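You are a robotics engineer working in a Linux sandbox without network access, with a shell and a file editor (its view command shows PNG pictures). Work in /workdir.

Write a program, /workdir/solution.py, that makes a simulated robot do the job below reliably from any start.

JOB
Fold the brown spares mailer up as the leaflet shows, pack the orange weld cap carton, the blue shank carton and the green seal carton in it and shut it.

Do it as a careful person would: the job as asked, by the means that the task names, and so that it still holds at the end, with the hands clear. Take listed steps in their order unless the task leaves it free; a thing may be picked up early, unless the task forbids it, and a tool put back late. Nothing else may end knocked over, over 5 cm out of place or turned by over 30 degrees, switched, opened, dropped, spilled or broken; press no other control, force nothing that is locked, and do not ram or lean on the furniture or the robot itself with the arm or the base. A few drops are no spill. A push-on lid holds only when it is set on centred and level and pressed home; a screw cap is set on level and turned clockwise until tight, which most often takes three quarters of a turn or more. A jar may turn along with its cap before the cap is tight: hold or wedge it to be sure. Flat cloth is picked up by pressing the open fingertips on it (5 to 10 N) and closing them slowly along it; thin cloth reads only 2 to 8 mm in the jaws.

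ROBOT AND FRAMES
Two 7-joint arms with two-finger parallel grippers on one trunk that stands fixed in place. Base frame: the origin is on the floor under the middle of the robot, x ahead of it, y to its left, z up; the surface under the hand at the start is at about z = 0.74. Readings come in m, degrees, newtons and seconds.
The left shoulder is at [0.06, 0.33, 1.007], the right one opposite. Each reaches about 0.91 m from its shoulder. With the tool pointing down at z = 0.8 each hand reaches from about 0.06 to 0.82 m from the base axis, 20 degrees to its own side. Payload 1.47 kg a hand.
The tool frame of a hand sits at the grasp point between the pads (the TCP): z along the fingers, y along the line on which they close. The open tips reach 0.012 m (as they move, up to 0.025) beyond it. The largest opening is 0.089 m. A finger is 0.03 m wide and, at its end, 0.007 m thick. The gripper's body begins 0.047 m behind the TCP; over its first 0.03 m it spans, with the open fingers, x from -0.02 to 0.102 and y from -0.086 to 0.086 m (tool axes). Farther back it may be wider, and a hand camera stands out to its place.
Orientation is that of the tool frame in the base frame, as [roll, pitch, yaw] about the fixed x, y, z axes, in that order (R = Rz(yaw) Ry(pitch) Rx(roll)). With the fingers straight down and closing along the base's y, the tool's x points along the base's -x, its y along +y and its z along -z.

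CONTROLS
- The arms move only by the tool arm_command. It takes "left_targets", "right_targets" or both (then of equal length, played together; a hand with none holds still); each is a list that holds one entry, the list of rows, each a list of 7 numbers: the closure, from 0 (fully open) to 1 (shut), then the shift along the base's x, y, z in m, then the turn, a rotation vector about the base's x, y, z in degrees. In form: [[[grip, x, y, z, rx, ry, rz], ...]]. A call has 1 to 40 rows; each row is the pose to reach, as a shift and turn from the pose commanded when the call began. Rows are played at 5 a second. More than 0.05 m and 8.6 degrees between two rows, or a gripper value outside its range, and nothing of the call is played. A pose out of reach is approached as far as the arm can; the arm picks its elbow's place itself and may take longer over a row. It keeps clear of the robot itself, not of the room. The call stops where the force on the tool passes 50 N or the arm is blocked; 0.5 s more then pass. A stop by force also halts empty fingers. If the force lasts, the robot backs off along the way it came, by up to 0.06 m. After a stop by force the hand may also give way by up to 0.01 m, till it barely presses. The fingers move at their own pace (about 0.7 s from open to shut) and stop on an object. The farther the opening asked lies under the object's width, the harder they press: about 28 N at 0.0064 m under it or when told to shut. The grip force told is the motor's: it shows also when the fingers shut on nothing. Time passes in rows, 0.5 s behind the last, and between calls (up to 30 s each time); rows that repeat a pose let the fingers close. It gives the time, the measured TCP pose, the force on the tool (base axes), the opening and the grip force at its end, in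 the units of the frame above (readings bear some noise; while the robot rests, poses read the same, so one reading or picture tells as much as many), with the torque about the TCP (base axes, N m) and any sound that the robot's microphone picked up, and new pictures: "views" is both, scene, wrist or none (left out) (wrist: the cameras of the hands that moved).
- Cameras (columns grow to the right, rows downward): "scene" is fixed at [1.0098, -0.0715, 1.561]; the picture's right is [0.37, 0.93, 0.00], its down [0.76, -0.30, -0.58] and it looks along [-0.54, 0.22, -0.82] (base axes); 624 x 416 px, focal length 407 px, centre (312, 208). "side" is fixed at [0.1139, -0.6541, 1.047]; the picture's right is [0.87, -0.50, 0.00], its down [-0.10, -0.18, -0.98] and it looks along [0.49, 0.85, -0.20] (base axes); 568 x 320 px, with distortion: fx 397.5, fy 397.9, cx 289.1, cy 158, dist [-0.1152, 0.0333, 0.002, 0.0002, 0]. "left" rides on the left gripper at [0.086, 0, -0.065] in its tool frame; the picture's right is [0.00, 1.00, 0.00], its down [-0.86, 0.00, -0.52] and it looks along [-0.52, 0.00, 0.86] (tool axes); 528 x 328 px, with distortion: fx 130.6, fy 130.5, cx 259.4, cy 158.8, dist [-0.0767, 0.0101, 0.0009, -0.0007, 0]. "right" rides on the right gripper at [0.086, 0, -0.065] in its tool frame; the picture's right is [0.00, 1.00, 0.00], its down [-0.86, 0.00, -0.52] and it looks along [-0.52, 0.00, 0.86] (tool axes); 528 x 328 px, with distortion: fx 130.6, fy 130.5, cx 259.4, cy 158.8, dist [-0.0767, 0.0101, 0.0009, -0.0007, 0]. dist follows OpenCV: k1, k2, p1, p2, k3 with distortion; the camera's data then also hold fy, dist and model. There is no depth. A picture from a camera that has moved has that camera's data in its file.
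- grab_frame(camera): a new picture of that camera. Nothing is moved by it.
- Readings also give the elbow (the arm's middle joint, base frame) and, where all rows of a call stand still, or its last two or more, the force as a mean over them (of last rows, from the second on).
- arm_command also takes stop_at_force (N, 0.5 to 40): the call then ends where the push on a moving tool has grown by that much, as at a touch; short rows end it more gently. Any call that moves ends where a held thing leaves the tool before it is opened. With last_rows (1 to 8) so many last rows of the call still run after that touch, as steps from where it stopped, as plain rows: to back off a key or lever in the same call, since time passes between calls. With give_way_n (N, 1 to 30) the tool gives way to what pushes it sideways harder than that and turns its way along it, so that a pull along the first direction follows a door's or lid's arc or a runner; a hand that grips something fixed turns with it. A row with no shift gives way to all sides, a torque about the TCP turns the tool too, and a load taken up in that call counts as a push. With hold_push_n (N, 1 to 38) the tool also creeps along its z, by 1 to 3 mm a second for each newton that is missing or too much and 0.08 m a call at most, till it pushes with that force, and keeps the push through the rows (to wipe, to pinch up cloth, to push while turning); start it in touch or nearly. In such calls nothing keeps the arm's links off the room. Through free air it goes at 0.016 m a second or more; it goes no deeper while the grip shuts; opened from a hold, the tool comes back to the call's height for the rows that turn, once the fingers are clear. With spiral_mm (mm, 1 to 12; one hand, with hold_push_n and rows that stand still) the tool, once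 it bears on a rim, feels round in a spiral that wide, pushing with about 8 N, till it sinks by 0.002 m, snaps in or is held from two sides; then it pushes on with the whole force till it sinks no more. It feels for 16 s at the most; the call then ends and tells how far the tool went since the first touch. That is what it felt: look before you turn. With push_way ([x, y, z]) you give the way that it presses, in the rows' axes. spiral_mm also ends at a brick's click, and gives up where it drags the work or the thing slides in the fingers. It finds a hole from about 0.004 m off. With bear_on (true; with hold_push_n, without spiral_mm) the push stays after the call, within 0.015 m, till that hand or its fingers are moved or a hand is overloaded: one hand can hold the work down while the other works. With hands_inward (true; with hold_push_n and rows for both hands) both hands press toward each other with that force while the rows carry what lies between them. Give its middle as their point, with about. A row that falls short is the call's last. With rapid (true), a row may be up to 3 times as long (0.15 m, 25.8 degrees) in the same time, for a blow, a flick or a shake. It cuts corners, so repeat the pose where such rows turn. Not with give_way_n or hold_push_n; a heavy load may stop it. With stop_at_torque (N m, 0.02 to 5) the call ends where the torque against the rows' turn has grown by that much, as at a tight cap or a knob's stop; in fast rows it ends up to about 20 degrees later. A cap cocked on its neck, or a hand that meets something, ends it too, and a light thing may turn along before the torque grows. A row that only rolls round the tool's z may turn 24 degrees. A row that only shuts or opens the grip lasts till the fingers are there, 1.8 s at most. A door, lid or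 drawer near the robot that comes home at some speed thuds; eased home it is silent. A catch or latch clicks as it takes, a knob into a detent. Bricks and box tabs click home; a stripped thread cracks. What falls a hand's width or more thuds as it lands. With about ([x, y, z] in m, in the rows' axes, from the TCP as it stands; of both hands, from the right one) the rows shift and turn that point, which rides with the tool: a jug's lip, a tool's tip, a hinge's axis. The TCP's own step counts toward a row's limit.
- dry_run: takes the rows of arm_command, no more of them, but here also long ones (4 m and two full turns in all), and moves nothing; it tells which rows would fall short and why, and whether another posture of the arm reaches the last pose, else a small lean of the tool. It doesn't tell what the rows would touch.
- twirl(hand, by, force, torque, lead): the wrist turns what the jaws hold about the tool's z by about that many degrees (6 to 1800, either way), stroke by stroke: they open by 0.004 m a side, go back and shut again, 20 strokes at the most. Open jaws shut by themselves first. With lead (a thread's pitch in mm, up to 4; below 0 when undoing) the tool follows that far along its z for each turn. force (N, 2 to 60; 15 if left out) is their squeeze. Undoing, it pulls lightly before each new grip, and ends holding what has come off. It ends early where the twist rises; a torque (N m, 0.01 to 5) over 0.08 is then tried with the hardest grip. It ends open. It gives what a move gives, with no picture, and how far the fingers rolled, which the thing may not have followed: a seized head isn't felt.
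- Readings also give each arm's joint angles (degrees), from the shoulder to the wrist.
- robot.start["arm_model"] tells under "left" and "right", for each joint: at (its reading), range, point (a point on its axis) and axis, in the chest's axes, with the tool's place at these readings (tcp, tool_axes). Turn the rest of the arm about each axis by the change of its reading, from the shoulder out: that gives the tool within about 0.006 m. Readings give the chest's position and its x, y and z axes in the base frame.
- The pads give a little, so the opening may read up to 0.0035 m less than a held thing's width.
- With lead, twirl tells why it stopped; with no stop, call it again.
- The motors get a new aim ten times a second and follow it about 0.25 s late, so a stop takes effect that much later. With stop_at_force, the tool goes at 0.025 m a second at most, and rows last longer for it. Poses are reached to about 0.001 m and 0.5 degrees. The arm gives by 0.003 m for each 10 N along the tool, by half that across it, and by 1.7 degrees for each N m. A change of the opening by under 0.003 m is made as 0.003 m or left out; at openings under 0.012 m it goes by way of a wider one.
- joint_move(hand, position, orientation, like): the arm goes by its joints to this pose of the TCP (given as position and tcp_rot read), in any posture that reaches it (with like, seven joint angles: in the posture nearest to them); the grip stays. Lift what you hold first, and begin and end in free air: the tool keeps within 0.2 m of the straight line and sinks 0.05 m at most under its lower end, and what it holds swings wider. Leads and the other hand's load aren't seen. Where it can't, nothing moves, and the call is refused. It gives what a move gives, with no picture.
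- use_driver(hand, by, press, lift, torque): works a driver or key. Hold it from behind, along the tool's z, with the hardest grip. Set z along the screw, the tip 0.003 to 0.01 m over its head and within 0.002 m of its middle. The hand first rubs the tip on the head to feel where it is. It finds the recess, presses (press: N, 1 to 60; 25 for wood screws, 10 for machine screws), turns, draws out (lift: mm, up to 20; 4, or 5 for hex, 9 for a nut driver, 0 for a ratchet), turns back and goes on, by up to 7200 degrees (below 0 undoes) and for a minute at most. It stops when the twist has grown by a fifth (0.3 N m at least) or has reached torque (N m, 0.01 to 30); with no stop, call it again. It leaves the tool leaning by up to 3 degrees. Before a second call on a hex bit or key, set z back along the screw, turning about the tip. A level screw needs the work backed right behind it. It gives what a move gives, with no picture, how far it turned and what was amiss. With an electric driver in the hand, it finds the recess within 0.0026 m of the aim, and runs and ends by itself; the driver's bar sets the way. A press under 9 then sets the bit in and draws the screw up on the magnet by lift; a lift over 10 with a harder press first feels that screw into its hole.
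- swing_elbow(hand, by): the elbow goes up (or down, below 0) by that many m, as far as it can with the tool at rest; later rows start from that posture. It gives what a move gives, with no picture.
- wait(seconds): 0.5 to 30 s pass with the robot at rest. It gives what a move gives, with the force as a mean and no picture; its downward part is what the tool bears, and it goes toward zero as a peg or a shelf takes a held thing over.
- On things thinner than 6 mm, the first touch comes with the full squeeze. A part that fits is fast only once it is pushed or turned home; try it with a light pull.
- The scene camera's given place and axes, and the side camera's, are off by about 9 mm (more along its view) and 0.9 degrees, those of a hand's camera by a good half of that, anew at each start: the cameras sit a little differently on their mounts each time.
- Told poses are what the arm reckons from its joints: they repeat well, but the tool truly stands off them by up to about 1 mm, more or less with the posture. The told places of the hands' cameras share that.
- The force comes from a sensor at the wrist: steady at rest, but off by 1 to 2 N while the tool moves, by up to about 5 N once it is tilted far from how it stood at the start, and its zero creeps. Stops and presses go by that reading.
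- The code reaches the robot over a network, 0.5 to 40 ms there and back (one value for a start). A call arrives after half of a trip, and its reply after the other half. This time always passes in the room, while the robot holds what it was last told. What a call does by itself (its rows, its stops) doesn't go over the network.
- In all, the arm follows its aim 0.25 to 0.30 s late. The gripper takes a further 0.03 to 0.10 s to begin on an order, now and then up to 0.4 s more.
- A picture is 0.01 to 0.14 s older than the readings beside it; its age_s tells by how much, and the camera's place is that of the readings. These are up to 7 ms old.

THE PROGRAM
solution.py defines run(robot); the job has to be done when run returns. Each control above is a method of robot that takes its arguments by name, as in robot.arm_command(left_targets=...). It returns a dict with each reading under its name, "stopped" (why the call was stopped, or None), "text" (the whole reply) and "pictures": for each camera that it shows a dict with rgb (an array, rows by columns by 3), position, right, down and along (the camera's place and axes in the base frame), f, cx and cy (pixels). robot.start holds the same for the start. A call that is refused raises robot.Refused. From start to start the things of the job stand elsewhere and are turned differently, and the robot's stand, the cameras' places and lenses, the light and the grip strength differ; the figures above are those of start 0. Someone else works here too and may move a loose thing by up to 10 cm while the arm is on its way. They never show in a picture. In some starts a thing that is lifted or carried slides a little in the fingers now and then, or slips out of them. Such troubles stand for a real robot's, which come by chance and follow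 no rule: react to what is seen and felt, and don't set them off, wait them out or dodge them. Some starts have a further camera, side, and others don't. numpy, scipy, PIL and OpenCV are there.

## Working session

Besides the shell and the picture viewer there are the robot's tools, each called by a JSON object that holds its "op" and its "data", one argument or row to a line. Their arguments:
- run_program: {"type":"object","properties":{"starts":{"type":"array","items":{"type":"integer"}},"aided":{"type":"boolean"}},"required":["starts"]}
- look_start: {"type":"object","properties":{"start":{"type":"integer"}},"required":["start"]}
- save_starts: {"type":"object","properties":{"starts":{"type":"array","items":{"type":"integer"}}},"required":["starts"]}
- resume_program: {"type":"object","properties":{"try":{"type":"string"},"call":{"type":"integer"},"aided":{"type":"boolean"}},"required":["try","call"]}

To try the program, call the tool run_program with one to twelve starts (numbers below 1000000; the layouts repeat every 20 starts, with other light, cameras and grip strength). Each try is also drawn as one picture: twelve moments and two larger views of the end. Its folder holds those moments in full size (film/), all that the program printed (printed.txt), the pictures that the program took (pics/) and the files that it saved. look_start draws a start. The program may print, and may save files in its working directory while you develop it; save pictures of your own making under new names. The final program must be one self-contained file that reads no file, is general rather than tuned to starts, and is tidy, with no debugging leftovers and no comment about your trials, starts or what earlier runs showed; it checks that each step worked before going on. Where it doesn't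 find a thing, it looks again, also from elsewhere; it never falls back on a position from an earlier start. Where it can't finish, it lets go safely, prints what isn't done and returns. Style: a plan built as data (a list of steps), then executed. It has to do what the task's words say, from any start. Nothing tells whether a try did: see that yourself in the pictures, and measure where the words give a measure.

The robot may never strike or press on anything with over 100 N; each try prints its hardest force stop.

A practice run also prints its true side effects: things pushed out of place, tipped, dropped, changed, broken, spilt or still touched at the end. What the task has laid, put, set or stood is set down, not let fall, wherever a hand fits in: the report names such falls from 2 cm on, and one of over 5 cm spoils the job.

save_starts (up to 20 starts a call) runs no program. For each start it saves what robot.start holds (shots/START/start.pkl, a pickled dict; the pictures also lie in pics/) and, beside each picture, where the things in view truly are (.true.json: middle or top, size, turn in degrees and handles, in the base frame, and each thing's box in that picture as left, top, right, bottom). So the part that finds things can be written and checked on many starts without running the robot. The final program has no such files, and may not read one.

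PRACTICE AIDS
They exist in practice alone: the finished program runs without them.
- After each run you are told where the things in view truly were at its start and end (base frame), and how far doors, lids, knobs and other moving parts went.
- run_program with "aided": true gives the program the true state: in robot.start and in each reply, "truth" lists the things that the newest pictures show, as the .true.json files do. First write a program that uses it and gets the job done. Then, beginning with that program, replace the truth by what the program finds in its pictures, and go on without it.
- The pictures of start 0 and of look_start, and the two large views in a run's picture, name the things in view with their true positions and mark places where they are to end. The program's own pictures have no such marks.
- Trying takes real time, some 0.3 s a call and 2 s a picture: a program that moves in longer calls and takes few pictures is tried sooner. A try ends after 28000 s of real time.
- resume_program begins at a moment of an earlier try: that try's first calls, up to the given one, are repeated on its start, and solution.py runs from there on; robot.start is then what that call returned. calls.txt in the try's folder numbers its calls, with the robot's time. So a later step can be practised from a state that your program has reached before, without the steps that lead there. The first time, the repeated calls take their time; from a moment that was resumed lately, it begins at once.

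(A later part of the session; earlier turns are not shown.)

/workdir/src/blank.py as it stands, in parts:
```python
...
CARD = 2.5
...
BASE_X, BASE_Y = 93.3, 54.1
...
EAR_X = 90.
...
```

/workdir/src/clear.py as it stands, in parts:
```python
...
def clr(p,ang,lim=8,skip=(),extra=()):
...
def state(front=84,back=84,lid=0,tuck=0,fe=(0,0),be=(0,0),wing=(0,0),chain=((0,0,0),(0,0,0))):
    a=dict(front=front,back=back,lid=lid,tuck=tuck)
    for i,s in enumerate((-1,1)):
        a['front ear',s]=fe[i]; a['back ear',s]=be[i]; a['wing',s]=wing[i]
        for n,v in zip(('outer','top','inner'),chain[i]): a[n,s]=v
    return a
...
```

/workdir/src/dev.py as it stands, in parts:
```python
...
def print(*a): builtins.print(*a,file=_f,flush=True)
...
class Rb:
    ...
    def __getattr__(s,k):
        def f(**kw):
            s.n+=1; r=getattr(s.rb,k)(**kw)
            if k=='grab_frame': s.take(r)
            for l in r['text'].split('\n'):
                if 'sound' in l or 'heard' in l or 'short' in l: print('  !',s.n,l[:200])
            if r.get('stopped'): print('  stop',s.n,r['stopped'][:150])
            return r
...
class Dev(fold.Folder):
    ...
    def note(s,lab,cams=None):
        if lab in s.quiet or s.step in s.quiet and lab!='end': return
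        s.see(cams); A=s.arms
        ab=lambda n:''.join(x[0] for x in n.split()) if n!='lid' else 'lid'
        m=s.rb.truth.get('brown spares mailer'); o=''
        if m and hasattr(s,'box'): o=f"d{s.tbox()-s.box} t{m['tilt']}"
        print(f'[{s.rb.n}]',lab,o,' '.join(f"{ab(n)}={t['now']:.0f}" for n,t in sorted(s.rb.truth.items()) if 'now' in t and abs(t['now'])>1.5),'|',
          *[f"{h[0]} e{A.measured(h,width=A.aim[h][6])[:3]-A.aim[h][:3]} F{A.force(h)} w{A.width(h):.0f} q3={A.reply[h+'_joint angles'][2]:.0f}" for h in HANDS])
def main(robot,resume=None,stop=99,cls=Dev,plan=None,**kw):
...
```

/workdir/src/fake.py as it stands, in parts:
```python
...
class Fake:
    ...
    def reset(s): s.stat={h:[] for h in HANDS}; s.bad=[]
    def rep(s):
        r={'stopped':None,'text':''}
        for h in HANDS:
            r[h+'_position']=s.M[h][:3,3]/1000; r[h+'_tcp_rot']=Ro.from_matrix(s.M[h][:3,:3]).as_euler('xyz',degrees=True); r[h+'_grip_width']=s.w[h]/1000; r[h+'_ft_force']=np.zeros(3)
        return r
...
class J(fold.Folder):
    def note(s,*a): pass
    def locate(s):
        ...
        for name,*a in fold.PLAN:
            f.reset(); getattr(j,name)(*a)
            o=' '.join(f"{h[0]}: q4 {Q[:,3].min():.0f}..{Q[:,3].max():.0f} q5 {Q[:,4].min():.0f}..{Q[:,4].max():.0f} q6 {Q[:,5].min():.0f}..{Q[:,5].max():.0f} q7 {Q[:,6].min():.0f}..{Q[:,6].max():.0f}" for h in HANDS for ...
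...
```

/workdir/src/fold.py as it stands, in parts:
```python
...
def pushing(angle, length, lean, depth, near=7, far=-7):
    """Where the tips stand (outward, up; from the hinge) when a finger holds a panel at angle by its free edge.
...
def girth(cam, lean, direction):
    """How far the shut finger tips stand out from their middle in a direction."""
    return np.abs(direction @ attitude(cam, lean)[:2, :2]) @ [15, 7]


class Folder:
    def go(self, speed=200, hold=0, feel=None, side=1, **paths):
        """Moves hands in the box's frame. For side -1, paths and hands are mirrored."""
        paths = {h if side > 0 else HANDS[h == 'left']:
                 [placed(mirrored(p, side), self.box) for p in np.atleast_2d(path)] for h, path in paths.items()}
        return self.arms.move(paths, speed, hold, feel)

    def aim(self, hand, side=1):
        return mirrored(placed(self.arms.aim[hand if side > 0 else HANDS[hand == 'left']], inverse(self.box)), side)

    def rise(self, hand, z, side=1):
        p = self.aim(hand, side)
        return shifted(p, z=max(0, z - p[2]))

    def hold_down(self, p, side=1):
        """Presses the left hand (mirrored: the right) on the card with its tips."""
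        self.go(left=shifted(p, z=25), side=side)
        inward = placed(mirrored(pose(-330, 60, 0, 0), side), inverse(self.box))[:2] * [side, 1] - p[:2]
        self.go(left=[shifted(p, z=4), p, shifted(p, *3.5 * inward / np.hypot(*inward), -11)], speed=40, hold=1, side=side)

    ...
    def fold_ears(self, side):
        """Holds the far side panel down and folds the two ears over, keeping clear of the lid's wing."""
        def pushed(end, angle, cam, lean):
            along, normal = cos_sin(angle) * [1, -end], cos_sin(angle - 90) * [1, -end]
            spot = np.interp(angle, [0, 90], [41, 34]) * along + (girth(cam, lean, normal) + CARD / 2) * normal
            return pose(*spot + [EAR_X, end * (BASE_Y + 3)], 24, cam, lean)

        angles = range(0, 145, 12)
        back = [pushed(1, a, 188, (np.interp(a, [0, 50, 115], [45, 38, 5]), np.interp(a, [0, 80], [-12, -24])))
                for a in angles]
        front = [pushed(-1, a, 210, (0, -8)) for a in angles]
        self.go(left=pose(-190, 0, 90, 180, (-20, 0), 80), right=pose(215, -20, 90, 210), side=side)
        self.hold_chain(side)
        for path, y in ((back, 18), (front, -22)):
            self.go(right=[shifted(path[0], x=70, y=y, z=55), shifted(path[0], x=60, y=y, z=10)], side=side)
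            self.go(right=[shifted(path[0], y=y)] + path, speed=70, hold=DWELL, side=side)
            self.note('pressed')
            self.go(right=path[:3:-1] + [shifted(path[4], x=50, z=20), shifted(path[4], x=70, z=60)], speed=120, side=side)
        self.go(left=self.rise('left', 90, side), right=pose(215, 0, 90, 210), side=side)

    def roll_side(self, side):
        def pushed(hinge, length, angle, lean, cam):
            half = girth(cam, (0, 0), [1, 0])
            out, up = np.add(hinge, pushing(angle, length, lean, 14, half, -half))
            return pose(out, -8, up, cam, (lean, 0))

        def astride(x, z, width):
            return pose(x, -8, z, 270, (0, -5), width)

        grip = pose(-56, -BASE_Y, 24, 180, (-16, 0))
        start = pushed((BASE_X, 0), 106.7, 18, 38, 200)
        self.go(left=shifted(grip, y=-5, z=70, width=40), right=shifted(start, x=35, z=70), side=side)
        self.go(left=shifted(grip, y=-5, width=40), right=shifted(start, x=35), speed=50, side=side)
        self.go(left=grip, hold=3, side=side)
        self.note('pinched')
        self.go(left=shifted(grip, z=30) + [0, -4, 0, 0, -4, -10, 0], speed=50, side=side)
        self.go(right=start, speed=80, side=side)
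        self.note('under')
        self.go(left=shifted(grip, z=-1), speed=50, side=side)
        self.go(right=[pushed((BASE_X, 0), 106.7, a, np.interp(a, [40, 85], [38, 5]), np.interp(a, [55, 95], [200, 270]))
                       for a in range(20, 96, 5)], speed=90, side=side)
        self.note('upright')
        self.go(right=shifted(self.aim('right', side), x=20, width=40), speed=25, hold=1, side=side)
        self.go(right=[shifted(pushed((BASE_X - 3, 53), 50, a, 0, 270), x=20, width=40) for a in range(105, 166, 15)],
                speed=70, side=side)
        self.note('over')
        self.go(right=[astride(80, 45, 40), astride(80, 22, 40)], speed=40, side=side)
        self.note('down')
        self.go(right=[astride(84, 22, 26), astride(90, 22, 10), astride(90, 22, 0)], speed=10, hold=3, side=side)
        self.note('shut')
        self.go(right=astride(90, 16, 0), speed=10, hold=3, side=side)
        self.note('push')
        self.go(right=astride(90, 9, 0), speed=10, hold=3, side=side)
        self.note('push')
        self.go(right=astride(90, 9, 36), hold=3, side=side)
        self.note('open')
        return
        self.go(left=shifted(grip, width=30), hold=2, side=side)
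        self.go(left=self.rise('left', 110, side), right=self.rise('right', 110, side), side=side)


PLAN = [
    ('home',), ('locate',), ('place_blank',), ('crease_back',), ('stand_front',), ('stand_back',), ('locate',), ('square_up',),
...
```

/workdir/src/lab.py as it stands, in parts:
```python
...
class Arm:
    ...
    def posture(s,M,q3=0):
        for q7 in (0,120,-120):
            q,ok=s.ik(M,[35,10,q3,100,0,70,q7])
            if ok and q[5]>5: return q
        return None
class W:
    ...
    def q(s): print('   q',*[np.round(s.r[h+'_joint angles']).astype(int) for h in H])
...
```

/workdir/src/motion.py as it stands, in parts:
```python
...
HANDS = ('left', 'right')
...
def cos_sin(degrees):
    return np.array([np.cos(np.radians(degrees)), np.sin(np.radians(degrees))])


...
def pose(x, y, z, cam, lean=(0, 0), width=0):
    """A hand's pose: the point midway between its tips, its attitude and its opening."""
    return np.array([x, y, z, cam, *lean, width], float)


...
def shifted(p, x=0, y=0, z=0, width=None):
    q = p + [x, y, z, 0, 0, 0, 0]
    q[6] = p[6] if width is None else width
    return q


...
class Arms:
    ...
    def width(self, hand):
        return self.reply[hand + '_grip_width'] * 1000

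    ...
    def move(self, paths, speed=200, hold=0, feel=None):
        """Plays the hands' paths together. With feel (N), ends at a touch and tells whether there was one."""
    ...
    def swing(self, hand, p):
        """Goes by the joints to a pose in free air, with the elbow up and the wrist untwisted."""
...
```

View /workdir/v/a.png

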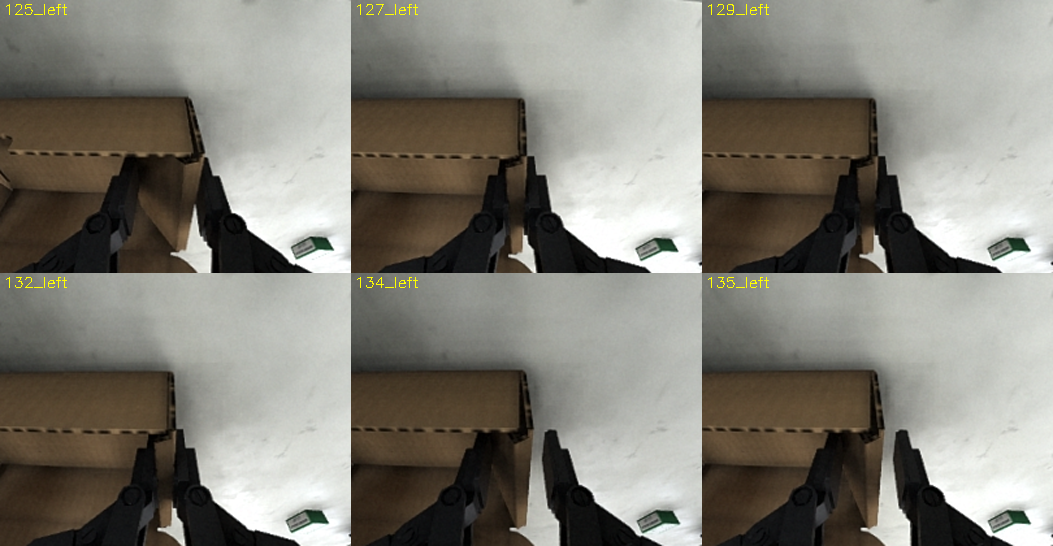

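```bash
cd /workdir/src; python3 - <<'EOF'
s=open('fold.py').read()
a=s.index("        self.go(right=[astride(80, 45, 40)"); b=s.index("        self.go(left=shifted(grip, width=30)")
s=s[:a]+'''        self.go(right=[astride(78, 48, 36), astride(80, 38, 30)], speed=40, side=side)
        self.note('down')
        self.go(right=[astride(86, 32, 18), astride(89, 26, 12)], speed=10, hold=3, side=side)
        self.note('near')
        self.go(right=astride(90, 20, 8), speed=10, hold=3, side=side)
        self.note('shut')
        self.go(right=astride(90, 10, 8), speed=10, hold=3, side=side)
        self.note('push')
        self.go(right=astride(90, 3, 8), speed=10, hold=3, side=side)
        self.note('push')
        self.go(right=astride(90, 3, 36), hold=3, side=side)
        self.note('open')
        import dev; dev.print(self.arms.reply['text'])
        return
'''+s[b:]
open('fold.py','w').write(s)
s=open('dev.py').read()
s=s.replace("if 'sound' in l or","if 'sound' in l.lower() or 'click' in l or")
s=s.replace("w{A.width(h):.0f} q3","w{A.width(h):.1f}/{A.reply[h+'_grip_force']:.0f} q3")
open('dev.py','w').write(s)
EOF
```

```text
(no output)
```

{"op": "resume_program", "data": {
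  "try": "035_start11",
  "call": 83,
  "aided": true
}}

```text
start 11: the program ran to its end; ended at 232 s after 22 calls; force stops 0; side effects: spares mailer is still touched; spares mailer front is still touched; spares mailer left inner is still touched; picture: runs/040_start11/film.png
truly, at the start (base frame, m): brown spares mailer middle [0.445, 0.05, 0.741], turned -99.0 degrees; orange weld cap carton middle [0.409, 0.374, 0.753], turned 71.0 degrees; brown spares mailer inside top [0.449, 0.05, 0.743], turned -99.0 degrees; blue shank carton middle [0.387, -0.355, 0.753], turned 2.0 degrees; green seal carton middle [0.615, 0.353, 0.75], turned -17.0 degrees; brown spares mailer right wall top middle [0.422, -0.096, 0.741], turned to 0.0 degrees (shut 90.0, open 0.0); brown spares mailer right inner wall middle [0.418, -0.124, 0.741], turned to 0.0 degrees (shut 90.0, open 0.0); brown spares mailer right outer wall middle [0.427, -0.067, 0.741], turned to -0.0 degrees (shut 90.0, open 0.0); brown spares mailer right back ear middle [0.505, -0.074, 0.741], turned to 0.0 degrees (shut 90.0, open 0.0); brown spares mailer right front ear middle [0.35, -0.049, 0.741], turned to -0.0 degrees (shut 90.0, open 0.0); brown spares mailer left inner wall middle [0.473, 0.224, 0.741], turned to 0.0 degrees (shut 90.0, open 0.0); brown spares mailer right lid wing middle [0.586, -0.074, 0.741], turned to 0.0 degrees (shut 90.0, open 0.0); brown spares mailer left wall top middle [0.468, 0.196, 0.741], turned to 0.0 degrees (shut 90.0, open 0.0); brown spares mailer back wall middle [0.524, 0.038, 0.741], turned to -0.0 degrees (shut 90.0, open 0.0); brown spares mailer left back ear middle [0.54, 0.15, 0.741], turned to 0.0 degrees (shut 90.0,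 open 0.0); brown spares mailer left outer wall middle [0.464, 0.168, 0.741], turned to -0.0 degrees (shut 90.0, open 0.0)
truly, at the end (base frame, m): brown spares mailer middle [0.4, 0.03, 0.742], turned -90.0 degrees; orange weld cap carton middle [0.409, 0.374, 0.753], turned 71.0 degrees; brown spares mailer inside top [0.404, 0.03, 0.743], turned -90.0 degrees; blue shank carton middle [0.387, -0.355, 0.753], turned 2.0 degrees; green seal carton middle [0.615, 0.353, 0.75], turned -17.0 degrees; brown spares mailer left outer wall middle [0.4, 0.124, 0.767], turned to 88.6 degrees (shut 90.0, open 0.0); brown spares mailer left inner wall middle [0.4, 0.111, 0.772], turned to 99.0 degrees (shut 90.0, open 0.0); brown spares mailer left front ear middle [0.369, 0.12, 0.766], turned to 89.4 degrees (shut 90.0, open 0.0); brown spares mailer left wall top middle [0.4, 0.122, 0.794], turned to 64.2 degrees (shut 90.0, open 0.0); brown spares mailer right front ear middle [0.37, -0.061, 0.766], turned to 86.2 degrees (shut 90.0, open 0.0); brown spares mailer left back ear middle [0.434, 0.121, 0.769], turned to 89.2 degrees (shut 90.0, open 0.0); brown spares mailer front wall middle [0.346, 0.03, 0.767], turned to 89.8 degrees (shut 90.0, open 0.0); brown spares mailer right outer wall middle [0.4, -0.089, 0.742], turned to 0.9 degrees (shut 90.0, open 0.0); brown spares mailer right back ear middle [0.434, -0.062, 0.769], turned to 84.0 degrees (shut 90.0, open 0.0); brown spares mailer left lid wing middle [0.467, 0.131, 0.845], turned to 0.2 degrees (shut 90.0, open 0.0); brown spares mailer right wall top middle [0.401, -0.117, 0.742], turned to 0.4 degrees (shut 90.0, open 0.0)
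truly, parts that move: brown spares mailer right wall top turns from 90 (shut) to 0 (open) degrees: 0 at the start, -0.1 to 0.4 on the way, 0.4 at the end; brown spares mailer right inner wall turns from 90 (shut) to 0 (open) degrees: 0 at the start, 0 to 0.1 on the way, 0.1 at the end; brown spares mailer right outer wall turns from 90 (shut) to 0 (open) degrees: -0 at the start, -0 to 1.3 on the way, 0.9 at the end; brown spares mailer right back ear turns from 90 (shut) to 0 (open) degrees: 0 at the start, 0 to 84.1 on the way, 84 at the end; brown spares mailer right front ear turns from 90 (shut) to 0 (open) degrees: -0 at the start, -0 to 86.2 on the way, 86.2 at the end; brown spares mailer left inner wall turns from 90 (shut) to 0 (open) degrees: 0 at the start, 0 to 110.5 on the way, 99 at the end; brown spares mailer right lid wing turns from 90 (shut) to 0 (open) degrees: 0 at the start, 0 to 0 on the way, 0 at the end; brown spares mailer left wall top turns from 90 (shut) to 0 (open) degrees: 0 at the start, -0.1 to 74.3 on the way, 64.2 at the end
```

```bash
cd /workdir; ./L | cut -c1-260
```

```text
== 11 roll_side [-1] @83
[94] down d[0. -1. 0.] t0 fw=90 lbe=95 lfe=90 liw=51 low=90 lwt=74 rbe=84 rfe=86 | l e[0.8 0.7 2.] F[-0.3 0.7 4.] w30.5/1 q3=-2 r e[-0. -0.2 0.1] F[1.3 -0.2 -0.1] w2.7/25 q3=145
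[96] near d[0. -1. 0.] t0 fw=90 lbe=90 lfe=90 liw=96 low=90 lwt=74 rbe=84 rfe=86 | l e[1.1 0.8 2.7] F[-0.4 0.3 6.7] w13.5/4 q3=-3 r e[-0. -0.2 0.1] F[1.5 -0.3 0.3] w2.7/23 q3=145
[98] shut d[0. -1. 0.] t0 fw=90 lbe=90 lfe=90 liw=101 low=90 lwt=72 rbe=84 rfe=86 | l e[1.7 1.5 6.6] F[-1.7 -3. 15.] w12.7/11 q3=-3 r e[-0. -0.3 0.1] F[1.2 0.1 -0.3] w2.7/24 q3=145
[100] push d[0. -1. 0.] t0 fw=90 lbe=90 lfe=90 liw=110 low=90 lwt=70 rbe=84 rfe=86 | l e[0.2 0.3 0.8] F[-1.1 0.6 4.4] w9.2/3 q3=-3 r e[-0.1 -0.2 0.2] F[1.1 -0.2 0.2] w2.7/24 q3=145
[102] push d[0. -1. 0.] t0 fw=90 lbe=90 lfe=90 liw=110 low=90 lwt=70 rbe=84 rfe=86 | l e[0.1 0.8 1.7] F[-1.4 0.4 4.1] w9.2/3 q3=-3 r e[-0.1 -0.2 0.1] F[0.8 -0. 0.2] w2.7/24 q3=145
[104] open d[0. -1. 0.] t0 fw=90 lbe=89 lfe=89 liw=99 low=89 lwt=64 rbe=84 rfe=86 | l e[0.4 -0. 1.1] F[1.2 1.4 2.5] w36.5/1 q3=-3 r e[-0.5 -0.3 -0.] F[-0.9 -0.2 -0.7] w2.7/24 q3=145
t: 231.6
left_position: [0.3907, 0.1197, 0.7684]
left_tcp_rot: [-179.8, 5.3, -179.8]
left_ft_force: [1.5, -1.7, 2.5]
left_mean force: [1.4, -1.17, 2.48]
left_ft_torque: [0.02, 0.02, 0.05]
left_grip_width: 0.0365
left_grip_force: 1.3
left_joint angles: [35.7, 7.2, -2.9, 149.2, -7.2, 19.2, -140.3]
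left_elbow: [0.134, 0.28, 1.2909]
right_position: [0.3465, -0.0321, 0.7864]
right_tcp_rot: [-179.8, 15.8, -89.9]
right_ft_force: [-0.5, 1.1, -0.8]
right_mean force: [-0.25, 0.92, -0.65]
right_ft_torque: [0.05, -0.02, 0.05]
right_grip_width: 0.0027
right_grip_force: 23.9
right_joint angles: [-98.8, -7.5, 145.2, 147.0, 45.8, 20.9, 94.7]
right_elbow: [0.102, -0.2549, 1.2919]
left joints allow a turn about the tool's z of: [40.0, -360.0]
chest position: [-0.0, 0.0, 1.0069]
chest axes: [[1.0, 0.0, 0.0], [0.0, 1.0, 0.0], [0.0, 0.0, 1.0]]
[105] end d[0. -1. 0.] t0 fw=90 lbe=89 lfe=89 liw=99 low=89 lwt=64 rbe=84 rfe=86 | l e[0.4 -0. 1.1] F[1.2 1.4 2.5] w36.5/1 q3=-3 r e[-0.5 -0.3 -0.] F[-0.9 -0.2 -0.7] w2.7/24 q3=145
== 12 roll_side [1] @105
```

```bash
cd /workdir/src; python3 - <<'EOF'
s=open('fold.py').read()
a=s.index("    def roll_side"); b=s.index("PLAN = [")
s=s[:a]+'''    def roll_side(self, side):
        """Grips the far side, lifts the box to get a finger under the side panel, and rolls that over the ears."""
        def pushed(hinge, length, angle, lean, cam):
            half = girth(cam, (0, 0), [1, 0])
            out, up = np.add(hinge, pushing(angle, length, lean, 14, half, -half))
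            return pose(out, -8, up, cam, (lean, 0))

        def astride(x, z, width):
            return pose(x, -8, z, 270, (0, -5), width)

        grip = pose(-EAR_X, 0, 18, 270, (0, -8))
        start = pushed((BASE_X, 0), 106.7, 18, 38, 200)
        self.go(left=shifted(grip, z=70, width=34), right=shifted(start, x=35, z=70), side=side)
        self.go(left=shifted(grip, width=34), right=shifted(start, x=35), speed=50, side=side)
        self.go(left=grip, hold=3, side=side)
        self.note('pinched')
        self.go(left=shifted(grip, z=-10), speed=20, hold=2, side=side)
        self.note('pressed')
        self.go(left=shifted(grip, z=10) + [0, 0, 0, 0, -6, 0, 0], speed=50, side=side)
        self.go(right=start, speed=80, side=side)
        self.note('under')
        self.go(left=shifted(grip, z=-7), speed=50, side=side)
        self.go(right=[pushed((BASE_X, 0), 106.7, a, np.interp(a, [40, 85], [38, 5]), np.interp(a, [55, 95], [200, 270]))
                       for a in range(20, 96, 5)], speed=90, side=side)
        self.note('upright')
        self.go(right=shifted(self.aim('right', side), x=20, width=40), speed=25, hold=1, side=side)
        self.go(right=[shifted(pushed((BASE_X - 3, 53), 50, a, 0, 270), x=20, width=40) for a in range(105, 166, 15)],
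                speed=70, side=side)
        self.note('over')
        self.go(right=[astride(78, 48, 36), astride(80, 38, 30)], speed=40, side=side)
        self.note('down')
        self.go(right=[astride(86, 32, 18), astride(89, 26, 12)], speed=10, hold=3, side=side)
        self.note('near')
        self.go(right=astride(90, 20, 0), speed=10, hold=3, side=side)
        self.note('shut')
        self.go(right=astride(90, 20, 36), hold=3, side=side)
        self.note('open')
        return
        self.go(left=shifted(grip, width=30), hold=2, side=side)
        self.go(left=self.rise('left', 110, side), right=self.rise('right', 110, side), side=side)


'''+s[b:]
open('fold.py','w').write(s)
EOF
cd ..; ./D "resume=(35,11),stop=12,cams=('left',),quiet=('over',)"
```

```text
(no output)
```

{"op": "resume_program", "data": {
  "try": "035_start11",
  "call": 83,
  "aided": true
}}

```text
start 11: the program ran to its end; ended at 204 s after 4 calls; force stops 0; side effects: none; picture: runs/041_start11/film.png
truly, at the start (base frame, m): brown spares mailer middle [0.445, 0.05, 0.741], turned -99.0 degrees; orange weld cap carton middle [0.409, 0.374, 0.753], turned 71.0 degrees; brown spares mailer inside top [0.449, 0.05, 0.743], turned -99.0 degrees; blue shank carton middle [0.387, -0.355, 0.753], turned 2.0 degrees; green seal carton middle [0.615, 0.353, 0.75], turned -17.0 degrees; brown spares mailer right wall top middle [0.422, -0.096, 0.741], turned to 0.0 degrees (shut 90.0, open 0.0); brown spares mailer right inner wall middle [0.418, -0.124, 0.741], turned to 0.0 degrees (shut 90.0, open 0.0); brown spares mailer right outer wall middle [0.427, -0.067, 0.741], turned to -0.0 degrees (shut 90.0, open 0.0); brown spares mailer right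 back ear middle [0.505, -0.074, 0.741], turned to 0.0 degrees (shut 90.0, open 0.0); brown spares mailer right front ear middle [0.35, -0.049, 0.741], turned to -0.0 degrees (shut 90.0, open 0.0); brown spares mailer left inner wall middle [0.473, 0.224, 0.741], turned to 0.0 degrees (shut 90.0, open 0.0); brown spares mailer right lid wing middle [0.586, -0.074, 0.741], turned to 0.0 degrees (shut 90.0, open 0.0); brown spares mailer left wall top middle [0.468, 0.196, 0.741], turned to 0.0 degrees (shut 90.0, open 0.0); brown spares mailer back wall middle [0.524, 0.038, 0.741], turned to -0.0 degrees (shut 90.0, open 0.0); brown spares mailer left back ear middle [0.54, 0.15, 0.741], turned to 0.0 degrees (shut 90.0, open 0.0); brown spares mailer left outer wall middle [0.464, 0.168, 0.741], turned to -0.0 degrees (shut 90.0, open 0.0)
truly, at the end (base frame, m): brown spares mailer middle [0.401, 0.03, 0.742], turned -90.0 degrees; orange weld cap carton middle [0.409, 0.374, 0.753], turned 71.0 degrees; brown spares mailer inside top [0.405, 0.03, 0.743], turned -90.0 degrees; blue shank carton middle [0.387, -0.355, 0.753], turned 2.0 degrees; green seal carton middle [0.615, 0.353, 0.75], turned -17.0 degrees; brown spares mailer right lid wing middle [0.472, -0.07, 0.845], turned to 0.0 degrees (shut 90.0, open 0.0); brown spares mailer right front ear middle [0.367, -0.061, 0.769], turned to 86.2 degrees (shut 90.0, open 0.0); brown spares mailer right back ear middle [0.437, -0.062, 0.769], turned to 84.1 degrees (shut 90.0, open 0.0); brown spares mailer right outer wall middle [0.402, -0.089, 0.742], turned to -0.0 degrees (shut 90.0, open 0.0); brown spares mailer right wall top middle [0.402, -0.118, 0.742], turned to -0.1 degrees (shut 90.0, open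 0.0); brown spares mailer right inner wall middle [0.402, -0.146, 0.742], turned to 0.1 degrees (shut 90.0, open 0.0); brown spares mailer left inner wall middle [0.401, 0.206, 0.742], turned to 0.1 degrees (shut 90.0, open 0.0); brown spares mailer left wall top middle [0.401, 0.178, 0.742], turned to -0.1 degrees (shut 90.0, open 0.0); brown spares mailer lid middle [0.472, 0.031, 0.844], turned to 0.9 degrees (shut 90.0, open 0.0); brown spares mailer left lid wing middle [0.471, 0.131, 0.845], turned to 0.2 degrees (shut 90.0, open 0.0); brown spares mailer front wall middle [0.343, 0.03, 0.766], turned to 80.0 degrees (shut 90.0, open 0.0)
truly, parts that move: brown spares mailer right wall top turns from 90 (shut) to 0 (open) degrees: 0 at the start, -0.1 to 0 on the way, -0.1 at the end; brown spares mailer right inner wall turns from 90 (shut) to 0 (open) degrees: 0 at the start, 0 to 0.1 on the way, 0.1 at the end; brown spares mailer right outer wall turns from 90 (shut) to 0 (open) degrees: -0 at the start, -0 to -0 on the way, -0 at the end; brown spares mailer right back ear turns from 90 (shut) to 0 (open) degrees: 0 at the start, 0 to 84.1 on the way, 84.1 at the end; brown spares mailer right front ear turns from 90 (shut) to 0 (open) degrees: -0 at the start, -0 to 86.2 on the way, 86.2 at the end; brown spares mailer left inner wall turns from 90 (shut) to 0 (open) degrees: 0 at the start, 0 to 0.1 on the way, 0.1 at the end; brown spares mailer right lid wing turns from 90 (shut) to 0 (open) degrees: 0 at the start, 0 to 0 on the way, 0 at the end; brown spares mailer left wall top turns from 90 (shut) to 0 (open) degrees: 0 at the start, -0.1 to 0 on the way, -0.1 at the end
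```

```bash
cd /workdir; ./L | cut -c1-260
```

```text
== 11 roll_side [-1] @83
 ! 84 right hand out of reach, approached as far as the arm can: row 10 (row 10: joint 3, 7 at its end (1 is at the shoulder); short by 0.008 m and 7.0 degrees)
ck (most recent call last):
 File "/workdir/src/fold.py", line 179, in roll_side
 self.go(left=shifted(grip, z=70, width=34), right=shifted(start, x=35, z=70), side=side)
 ~~~~~~~^^^^^^^^^^^^^^^^^^^^^^^^^^^^^^^^^^^^^^^^^^^^^^^^^^^^^^^^^^^^^^^^^^^^^^^^^^^^^^^^^
 File "/workdir/src/fold.py", line 28, in go
 return self.arms.move(paths, speed, hold, feel)
 ~~~~~~~~~~~~~~^^^^^^^^^^^^^^^^^^^^^^^^^^
 File "/workdir/src/motion.py", line 138, in move
 raise Trouble(f'a hand did not get where it was sent ({stopped})')
motion.Trouble: a hand did not get where it was sent (None)

[23. -12. -26. 153. 32. 44. -140.] [-142. 5. 176. 146. 7. 30. 175.]
[87] fail d[0. 0. 0.] t0 fw=80 rbe=84 rfe=86 | l e[0. 0. 0.] F[0.3 0.6 -0.2] w0.0/22 q3=-26 r e[0. 0. 0.] F[0. 0.3 -0.3] w47.3/0 q3=176
```

```bash
cd /workdir/src; python3 - <<'EOF'
s=open('fold.py').read()
s=s.replace('''    def hold_down(self''','''    def stand_by(self, left, right, side=1):
        """Brings the hands to either side of the box, with their cameras toward these azimuths."""
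        for hand in HANDS:
            if abs(self.arms.reply[hand + '_joint angles'][2]) > 60:
                p = self.arms.aim[hand]
                high = pose(-270 if hand == 'left' else 270, self.box[1], 260, p[3], width=p[6])
                self.arms.move({hand: [shifted(p, z=max(0, 110 - p[2])), shifted(high, z=-130), high]})
                self.arms.swing(hand, high)
        self.go(side=side, **{h: [self.rise(h, 110, side), pose(x, 0, 110, self.aim(h, side)[3], width=self.aim(h, side)[6]),
                                  pose(x, 0, 110, cam)] for h, x, cam in (('left', -250, left), ('right', 250, right))})

    def hold_down(self''')
s=s.replace("grip = pose(-EAR_X, 0, 18, 270, (0, -8))","grip = pose(-EAR_X, 0, 18, -90, (0, -8))")
s=s.replace("        self.go(left=shifted(grip, z=70, width=34)","        self.stand_by(-90, 200, side)\n        self.go(left=shifted(grip, z=60, width=34)")
s=s.replace("        self.go(left=pose(-190, 0, 90, 180, (-20, 0), 80), right=pose(215, -20, 90, 210), side=side)\n","        self.stand_by(180, 190, side)\n")
s=s.replace("        self.go(left=self.rise('left', 90, side), right=pose(215, 0, 90, 210), side=side)\n","        self.go(left=self.rise('left', 90, side), side=side)\n")
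open('fold.py','w').write(s)
s=open('fake.py').read()
s=s.replace("r[h+'_ft_force']=np.zeros(3)","r[h+'_ft_force']=np.zeros(3); r[h+'_joint angles']=s.q[h]")
s=s.replace("            f.reset(); getattr","            if name!='home':\n                for h in HANDS: f.q[h]=f.A[h].posture(f.M[h]) if f.A[h].posture(f.M[h]) is not None else f.q[h]\n            f.reset(); getattr")
s=s.replace("    def note(s,*a): pass","    def note(s,*a,**k): pass")
open('fake.py','w').write(s)
EOF
python3 fake.py roll_side | cut -c1-250
cat > /tmp/t2.py <<'EOF'
import sys; sys.path.insert(0,'/workdir/src')
from clear import *
grip = pose(-EAR_X, 0, 18, -90, (0, -8))
for b in (80,90):
  S=state(88,b,fe=(85,85),be=(85,85))
  for p in (pose(-250,0,110,-90),pose(-170,0,95,-90,(0,-4),17),shifted(grip,z=60,width=34),shifted(grip,width=34),grip): print(clr(p,S,15))
EOF
python3 /tmp/t2.py
```

```text
190 fold_ears 1 l: q4 150..152 q5 -12..55 q6 23..54 q7 58..131 r: q4 136..171 q5 -149..127 q6 -4..55 q7 -177..179 BAD 5 [('right', 40, 10, [21, 8, 0, 148, 110, 29, 179], [433.0, -132.0, 782.0])]
190 fold_ears -1 l: q4 131..174 q5 -15..169 q6 -19..49 q7 -177..179 r: q4 149..159 q5 -6..56 q6 22..46 q7 -100..105 BAD 5 [('left', 52, 10, [17, 7, 0, 150, 107, 31, 179], [433.0, 152.0, 782.0])]
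190 roll_side -1 l: q4 141..160 q5 -7..64 q6 24..54 q7 -167..-92 r: q4 143..151 q5 -15..31 q6 16..46 q7 -165..99  
190 roll_side 1 l: q4 143..151 q5 -14..2 q6 16..46 q7 -168..-132 r: q4 138..153 q5 -11..67 q6 24..52 q7 -167..-95  
370 fold_ears 1 l: q4 137..140 q5 -13..46 q6 27..53 q7 63..126 r: q4 98..142 q5 -178..175 q6 -43..54 q7 -177..156 BAD 6 [('right', 40, 12, [29, 15, 0, 136, 111, 13, -177], [488.0, -118.0, 784.0])]
370 fold_ears -1 l: q4 114..162 q5 -13..145 q6 -21..50 q7 -178..155 r: q4 136..147 q5 -5..47 q6 27..46 q7 -104..102 BAD 4 [('left', 52, 12, [26, 14, 0, 138, 109, 14, -178], [488.0, 138.0, 784.0])]
370 roll_side -1 l: q4 128..149 q5 -6..60 q6 27..54 q7 -162..-97 r: q4 132..137 q5 -11..30 q6 20..46 q7 -168..96  
370 roll_side 1 l: q4 131..139 q5 -11..4 q6 19..46 q7 -170..-140 r: q4 126..139 q5 -9..63 q6 28..53 q7 -163..-98  



tip/base:13 tip/front ear-:11 tip/back ear-:11 tip/outer-:13
tip/base:13 tip/front ear-:-1 knuckle/front ear-:12 tip/back ear-:-1 tip/outer-:13


body/tuck:13
tip/base:13 body/lid:13 tip/front ear-:11 tip/back ear-:11 body/wing-:13 tip/outer-:13
tip/base:13 body/lid:13 tip/front ear-:-1 knuckle/front ear-:12 tip/back ear-:-1 body/wing-:13 tip/outer-:13
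```

```bash
cd /workdir/src; python3 - <<'EOF'
s=open('fold.py').read()
s=s.replace('''pushed(1, a, 188, (np.interp(a, [0, 50, 115], [45, 38, 5]), np.interp(a, [0, 80], [-12, -24])))
                for a in angles]''','''pushed(1, a, np.interp(a, [0, 70], [188, 168]),
                       (np.interp(a, [0, 45, 105], [45, 38, 3]), np.interp(a, [0, 80], [-12, -24]))) for a in angles]''')
open('fold.py','w').write(s)
EOF
python3 fake.py fold_ears | cut -c1-250
cat > /tmp/t1.py <<'EOF'
import sys; sys.path.insert(0,'/workdir/src')
from clear import *
from fold import girth
def pushed(end, angle, cam, lean):
    along, normal = cos_sin(angle) * [1, -end], cos_sin(angle - 90) * [1, -end]
    spot = np.interp(angle, [0, 90], [41, 34]) * along + (girth(cam, lean, normal) + CARD / 2) * normal
    return pose(*spot + [EAR_X, end * (BASE_Y + 3)], 24, cam, lean)
for a in range(0,145,12):
    p=pushed(1, a, np.interp(a, [0, 70], [188, 168]),(np.interp(a, [0, 45, 105], [45, 38, 3]), np.interp(a, [0, 80], [-12, -24])))
    print(a,clr(p,state(front=88,back=88,be=(0,a),fe=(-17,-17)),12,skip=[('outer',1),('top',1),('back ear',1)]))
EOF
python3 /tmp/t1.py
```

```text
190 fold_ears 1 l: q4 150..152 q5 -12..55 q6 23..54 q7 58..131 r: q4 125..171 q5 -16..130 q6 -23..55 q7 -170..134  
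190 fold_ears -1 l: q4 116..160 q5 -163..179 q6 -42..49 q7 -169..116 r: q4 149..159 q5 -6..56 q6 22..46 q7 -100..105 BAD 2 [('left', 54, 6, [12, 12, 0, 160, -41, -25, -24], [420.0, 136.0, 785.0])]
370 fold_ears 1 l: q4 137..140 q5 -13..46 q6 27..53 q7 63..126 r: q4 98..143 q5 -165..180 q6 -41..54 q7 -162..178 BAD 23 [('right', 40, 16, [37, 24, 0, 118, 150, -16, 167], [480.0, -97.0, 786.0])]
370 fold_ears -1 l: q4 102..143 q5 -179..175 q6 -43..50 q7 -163..178 r: q4 136..147 q5 -5..47 q6 27..46 q7 -104..102 BAD 25 [('left', 52, 16, [39, 16, 0, 143, 63, -9, -103], [480.0, 117.0, 786.0])]
0 
12 
24 
36 
48 
60 
72 body/wing+:11
84 knuckle/wing+:9 body/wing+:10
96 
108 knuckle/front:9 knuckle/front ear+:10
120 knuckle/front:7 knuckle/front ear+:9
132 knuckle/front:7 knuckle/front ear+:9
144 knuckle/front:9 knuckle/lid:10 body/lid:11 knuckle/wing+:12
```

{"op": "resume_program", "data": {
  "try": "035_start11",
  "call": 83,
  "aided": true
}}

```text
start 11: the program ran to its end; ended at 244 s after 26 calls; force stops 0; side effects: spares mailer right front ear is still touched; spares mailer right back ear is still touched; spares mailer left inner is still touched; picture: runs/042_start11/film.png
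truly, at the start (base frame, m): brown spares mailer middle [0.445, 0.05, 0.741], turned -99.0 degrees; orange weld cap carton middle [0.409, 0.374, 0.753], turned 71.0 degrees; brown spares mailer inside top [0.449, 0.05, 0.743], turned -99.0 degrees; blue shank carton middle [0.387, -0.355, 0.753], turned 2.0 degrees; green seal carton middle [0.615, 0.353, 0.75], turned -17.0 degrees; brown spares mailer right wall top middle [0.422, -0.096, 0.741], turned to 0.0 degrees (shut 90.0, open 0.0); brown spares mailer right inner wall middle [0.418, -0.124, 0.741], turned to 0.0 degrees (shut 90.0, open 0.0); brown spares mailer right outer wall middle [0.427, -0.067, 0.741], turned to -0.0 degrees (shut 90.0, open 0.0); brown spares mailer right back ear middle [0.505, -0.074, 0.741], turned to 0.0 degrees (shut 90.0, open 0.0); brown spares mailer right front ear middle [0.35, -0.049, 0.741], turned to -0.0 degrees (shut 90.0, open 0.0); brown spares mailer left inner wall middle [0.473, 0.224, 0.741], turned to 0.0 degrees (shut 90.0, open 0.0); brown spares mailer right lid wing middle [0.586, -0.074, 0.741], turned to 0.0 degrees (shut 90.0, open 0.0); brown spares mailer left wall top middle [0.468, 0.196, 0.741], turned to 0.0 degrees (shut 90.0, open 0.0); brown spares mailer back wall middle [0.524, 0.038, 0.741], turned to -0.0 degrees (shut 90.0, open 0.0); brown spares mailer left back ear middle [0.54, 0.15, 0.741], turned to 0.0 degrees (shut 90.0, open 0.0); brown spares mailer left outer wall middle [0.464, 0.168, 0.741], turned to -0.0 degrees (shut 90.0, open 0.0)
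truly, at the end (base frame, m): brown spares mailer middle [0.401, 0.03, 0.741], turned -90.0 degrees; orange weld cap carton middle [0.409, 0.374, 0.753], turned 71.0 degrees; brown spares mailer inside top [0.405, 0.03, 0.743], turned -90.0 degrees; blue shank carton middle [0.387, -0.355, 0.753], turned 2.0 degrees; green seal carton middle [0.615, 0.353, 0.75], turned -17.0 degrees; brown spares mailer left wall top middle [0.401, 0.122, 0.793], turned to 91.1 degrees (shut 90.0, open 0.0); brown spares mailer right front ear middle [0.37, -0.06, 0.767], turned to 90.1 degrees (shut 90.0, open 0.0); brown spares mailer left inner wall middle [0.401, 0.101, 0.775], turned to 46.0 degrees (shut 90.0, open 0.0); brown spares mailer left outer wall middle [0.401, 0.124, 0.767], turned to 87.6 degrees (shut 90.0, open 0.0); brown spares mailer right back ear middle [0.434, -0.06, 0.767], turned to 90.0 degrees (shut 90.0, open 0.0); brown spares mailer left front ear middle [0.369, 0.12, 0.767], turned to 89.2 degrees (shut 90.0, open 0.0); brown spares mailer right outer wall middle [0.402, -0.089, 0.742], turned to 0.9 degrees (shut 90.0, open 0.0); brown spares mailer right wall top middle [0.402, -0.118, 0.742], turned to 0.2 degrees (shut 90.0, open 0.0); brown spares mailer left lid wing middle [0.46, 0.13, 0.846], turned to 0.2 degrees (shut 90.0, open 0.0); brown spares mailer right inner wall middle [0.402, -0.146, 0.743], turned to 0.1 degrees (shut 90.0, open 0.0); brown spares mailer right lid wing middle [0.461, -0.07, 0.846], turned to 0.0 degrees (shut 90.0, open 0.0)
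truly, parts that move: brown spares mailer right wall top turns from 90 (shut) to 0 (open) degrees: 0 at the start, -0.1 to 0.2 on the way, 0.2 at the end; brown spares mailer right inner wall turns from 90 (shut) to 0 (open) degrees: 0 at the start, 0 to 0.1 on the way, 0.1 at the end; brown spares mailer right outer wall turns from 90 (shut) to 0 (open) degrees: -0 at the start, -0 to 1 on the way, 0.9 at the end; brown spares mailer right back ear turns from 90 (shut) to 0 (open) degrees: 0 at the start, 0 to 90.4 on the way, 90 at the end; brown spares mailer right front ear turns from 90 (shut) to 0 (open) degrees: -0 at the start, -0 to 90.4 on the way, 90.1 at the end; brown spares mailer left inner wall turns from 90 (shut) to 0 (open) degrees: 0 at the start, 0 to 59.7 on the way, 46 at the end; brown spares mailer right lid wing turns from 90 (shut) to 0 (open) degrees: 0 at the start, 0 to 0 on the way, 0 at the end; brown spares mailer left wall top turns from 90 (shut) to 0 (open) degrees: 0 at the start, -0.1 to 98.8 on the way, 91.1 at the end
```

```bash
cd /workdir; ./L | cut -c1-260
```

```text
== 11 roll_side [-1] @83
[90] pinched d[0. 0. 0.] t0 bw=80 fw=80 rbe=89 rfe=89 | l e[0.1 0.3 0.3] F[1.1 0.8 -0.9] w0.0/22 q3=-33 r e[-0.3 -0.4 -0.4] F[-0. 0.3 -0.1] w3.2/24 q3=-11
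[92] pressed d[-1. 1. 0.] t0 bw=86 fw=86 rbe=90 rfe=90 | l e[0.1 0.2 0.4] F[1.1 0.8 -0.9] w0.0/22 q3=-33 r e[-1.4 0.2 5.] F[0.8 -2.4 9.6] w3.2/24 q3=-11
[95] under d[0. 1. 0.] t6 bw=86 fw=86 rbe=90 rfe=90 | l e[-0.1 0. -0.2] F[0.9 0.7 -0.8] w0.0/22 q3=-29 r e[0.2 0.1 -0.2] F[-0.1 0.4 -0.8] w2.7/24 q3=-6
[98] upright d[0. 0. 1.] t0 lfe=90 liw=7 low=90 lwt=8 rbe=90 rfe=90 | l e[-0.1 0.2 -0.1] F[-0.7 0.4 0.] w0.0/22 q3=-7 r e[-0.1 0.3 1.4] F[0.9 -0.6 4.3] w3.2/24 q3=-10
[102] down d[0. 1. 0.] t0 lbe=90 lfe=90 liw=22 low=90 lwt=99 rbe=90 rfe=90 | l e[0.5 0.3 1.4] F[0.5 0.5 4.4] w30.8/0 q3=-3 r e[-0. 0.3 1.2] F[0.3 0. 4.1] w3.2/24 q3=-10
[104] near d[0. 1. 0.] t0 lbe=90 lfe=90 liw=58 low=90 lwt=99 rbe=90 rfe=90 | l e[3. 0.4 7.2] F[1.3 -4.1 15.8] w17.3/13 q3=-4 r e[-0. 0.1 1.1] F[0.1 0.5 3.1] w3.2/24 q3=-10
[106] shut d[0. 1. 0.] t0 lbe=90 lfe=90 liw=60 low=90 lwt=98 rbe=90 rfe=90 | l e[3.7 0.7 13.5] F[-2.4 -8.5 31.4] w17.3/24 q3=-4 r e[0.1 -0. 1.] F[-0.2 1.3 2.6] w2.7/24 q3=-10
[108] open d[0. 0. 0.] t0 lbe=89 lfe=89 liw=46 low=88 lwt=91 rbe=90 rfe=90 | l e[3.2 -0.4 14.1] F[1.1 0.1 1.6] w36.5/0 q3=-3 r e[-0. -0.3 1.] F[0.2 -0.5 3.9] w2.7/24 q3=-10
[109] end d[0. 0. 0.] t0 lbe=89 lfe=89 liw=46 low=88 lwt=91 rbe=90 rfe=90 | l e[3.2 -0.4 14.1] F[1.1 0.1 1.6] w36.5/0 q3=-3 r e[-0. -0.3 1.] F[0.2 -0.5 3.9] w2.7/24 q3=-10
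== 12 roll_side [1] @109
```

```bash
cd /workdir/src; python3 - <<'EOF'
s=open('fold.py').read()
a=s.index("        self.go(right=[astride(78, 48, 36)"); b=s.index("        self.note('shut')")
s=s[:a]+'''        self.go(right=[astride(78, 45, 36), astride(78, 22, 36)], speed=40, hold=10, side=side)
        self.note('down')
        self.go(right=[astride(83, 18, 26), astride(86, 19, 18)], speed=10, hold=2, side=side)
        self.note('near')
        self.go(right=[astride(90, 21, 10), astride(90, 21, 0)], speed=10, hold=3, side=side)
'''+s[b:]
open('fold.py','w').write(s)
EOF
cd ..; ./D "resume=(35,11),stop=12,cams=('left',),quiet=('over','pinched','pressed','under','upright')"
```

```text
(no output)
```

{"op": "resume_program", "data": {
  "try": "035_start11",
  "call": 83,
  "aided": true
}}

```text
start 11: the program ran to its end; ended at 244 s after 22 calls; force stops 0; side effects: spares mailer right front ear is still touched; spares mailer right back ear is still touched; picture: runs/043_start11/film.png
truly, at the start (base frame, m): brown spares mailer middle [0.445, 0.05, 0.741], turned -99.0 degrees; orange weld cap carton middle [0.409, 0.374, 0.753], turned 71.0 degrees; brown spares mailer inside top [0.449, 0.05, 0.743], turned -99.0 degrees; blue shank carton middle [0.387, -0.355, 0.753], turned 2.0 degrees; green seal carton middle [0.615, 0.353, 0.75], turned -17.0 degrees; brown spares mailer right wall top middle [0.422, -0.096, 0.741], turned to 0.0 degrees (shut 90.0, open 0.0); brown spares mailer right inner wall middle [0.418, -0.124, 0.741], turned to 0.0 degrees (shut 90.0, open 0.0); brown spares mailer right outer wall middle [0.427, -0.067, 0.741], turned to -0.0 degrees (shut 90.0, open 0.0); brown spares mailer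 right back ear middle [0.505, -0.074, 0.741], turned to 0.0 degrees (shut 90.0, open 0.0); brown spares mailer right front ear middle [0.35, -0.049, 0.741], turned to -0.0 degrees (shut 90.0, open 0.0); brown spares mailer left inner wall middle [0.473, 0.224, 0.741], turned to 0.0 degrees (shut 90.0, open 0.0); brown spares mailer right lid wing middle [0.586, -0.074, 0.741], turned to 0.0 degrees (shut 90.0, open 0.0); brown spares mailer left wall top middle [0.468, 0.196, 0.741], turned to 0.0 degrees (shut 90.0, open 0.0); brown spares mailer back wall middle [0.524, 0.038, 0.741], turned to -0.0 degrees (shut 90.0, open 0.0); brown spares mailer left back ear middle [0.54, 0.15, 0.741], turned to 0.0 degrees (shut 90.0, open 0.0); brown spares mailer left outer wall middle [0.464, 0.168, 0.741], turned to -0.0 degrees (shut 90.0, open 0.0)
truly, at the end (base frame, m): brown spares mailer middle [0.402, 0.03, 0.742], turned -90.0 degrees; orange weld cap carton middle [0.409, 0.374, 0.753], turned 71.0 degrees; brown spares mailer inside top [0.406, 0.03, 0.743], turned -90.0 degrees; blue shank carton middle [0.387, -0.355, 0.753], turned 2.0 degrees; green seal carton middle [0.615, 0.353, 0.75], turned -17.0 degrees; brown spares mailer left wall top middle [0.401, 0.12, 0.793], turned to 76.9 degrees (shut 90.0, open 0.0); brown spares mailer left inner wall middle [0.401, 0.117, 0.769], turned to 102.1 degrees (shut 90.0, open 0.0); brown spares mailer left outer wall middle [0.401, 0.124, 0.767], turned to 89.6 degrees (shut 90.0, open 0.0); brown spares mailer left front ear middle [0.369, 0.12, 0.767], turned to 89.4 degrees (shut 90.0, open 0.0); brown spares mailer right front ear middle [0.37, -0.06, 0.767], turned to 89.9 degrees (shut 90.0, open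 0.0); brown spares mailer right back ear middle [0.434, -0.06, 0.767], turned to 89.8 degrees (shut 90.0, open 0.0); brown spares mailer right outer wall middle [0.402, -0.089, 0.742], turned to 1.0 degrees (shut 90.0, open 0.0); brown spares mailer left back ear middle [0.434, 0.12, 0.767], turned to 89.4 degrees (shut 90.0, open 0.0); brown spares mailer right wall top middle [0.402, -0.118, 0.742], turned to 0.1 degrees (shut 90.0, open 0.0); brown spares mailer right inner wall middle [0.402, -0.146, 0.743], turned to 0.1 degrees (shut 90.0, open 0.0); brown spares mailer left lid wing middle [0.461, 0.131, 0.846], turned to 0.2 degrees (shut 90.0, open 0.0)
truly, parts that move: brown spares mailer right wall top turns from 90 (shut) to 0 (open) degrees: 0 at the start, -0.1 to 0.2 on the way, 0.1 at the end; brown spares mailer right inner wall turns from 90 (shut) to 0 (open) degrees: 0 at the start, 0 to 0.1 on the way, 0.1 at the end; brown spares mailer right outer wall turns from 90 (shut) to 0 (open) degrees: -0 at the start, -0 to 1 on the way, 1 at the end; brown spares mailer right back ear turns from 90 (shut) to 0 (open) degrees: 0 at the start, 0 to 90.4 on the way, 89.8 at the end; brown spares mailer right front ear turns from 90 (shut) to 0 (open) degrees: -0 at the start, -0 to 90.4 on the way, 89.9 at the end; brown spares mailer left inner wall turns from 90 (shut) to 0 (open) degrees: 0 at the start, 0 to 109.4 on the way, 102.1 at the end; brown spares mailer right lid wing turns from 90 (shut) to 0 (open) degrees: 0 at the start, 0 to 0 on the way, 0 at the end; brown spares mailer left wall top turns from 90 (shut) to 0 (open) degrees: 0 at the start, -0.1 to 98 on the way, 76.9 at the end
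```

```bash
cd /workdir; ./L | cut -c1-260
```

```text
== 11 roll_side [-1] @83
[98] down d[0. 1. 0.] t0 fw=86 lbe=90 lfe=90 liw=41 low=90 lwt=98 rbe=90 rfe=90 | l e[-0. -0.3 0.4] F[1.4 0.1 2.1] w36.7/1 q3=-3 r e[-0.1 0.2 1.5] F[0.3 -0. 3.3] w2.7/24 q3=-10
[100] near d[-1. 1. 0.] t0 lbe=89 lfe=89 liw=67 low=89 lwt=94 rbe=90 rfe=90 | l e[0.2 0.4 -0.1] F[2.1 0.8 0.3] w21.3/9 q3=-4 r e[-0.9 -0.1 1.6] F[-0.8 -0.2 2.7] w3.2/24 q3=-10
[102] shut d[0. 1. 0.] t0 lbe=90 lfe=90 liw=109 low=90 lwt=71 rbe=90 rfe=90 | l e[-0.5 -0.2 -0.3] F[-0.3 0.2 -0.1] w9.2/21 q3=-4 r e[-0.1 0. 1.4] F[-0.3 0. 3.] w2.7/24 q3=-10
[104] open d[0. 1. 0.] t0 lbe=89 lfe=89 liw=102 low=90 lwt=77 rbe=90 rfe=90 | l e[0. -0.2 -0.3] F[0.4 0.4 0.2] w36.5/0 q3=-4 r e[-0.2 -0.1 1.3] F[-0.3 0.1 3.] w2.7/24 q3=-10
[105] end d[0. 1. 0.] t0 lbe=89 lfe=89 liw=102 low=90 lwt=77 rbe=90 rfe=90 | l e[0. -0.2 -0.3] F[0.4 0.4 0.2] w36.5/0 q3=-4 r e[-0.2 -0.1 1.3] F[-0.3 0.1 3.] w2.7/24 q3=-10
== 12 roll_side [1] @105
```

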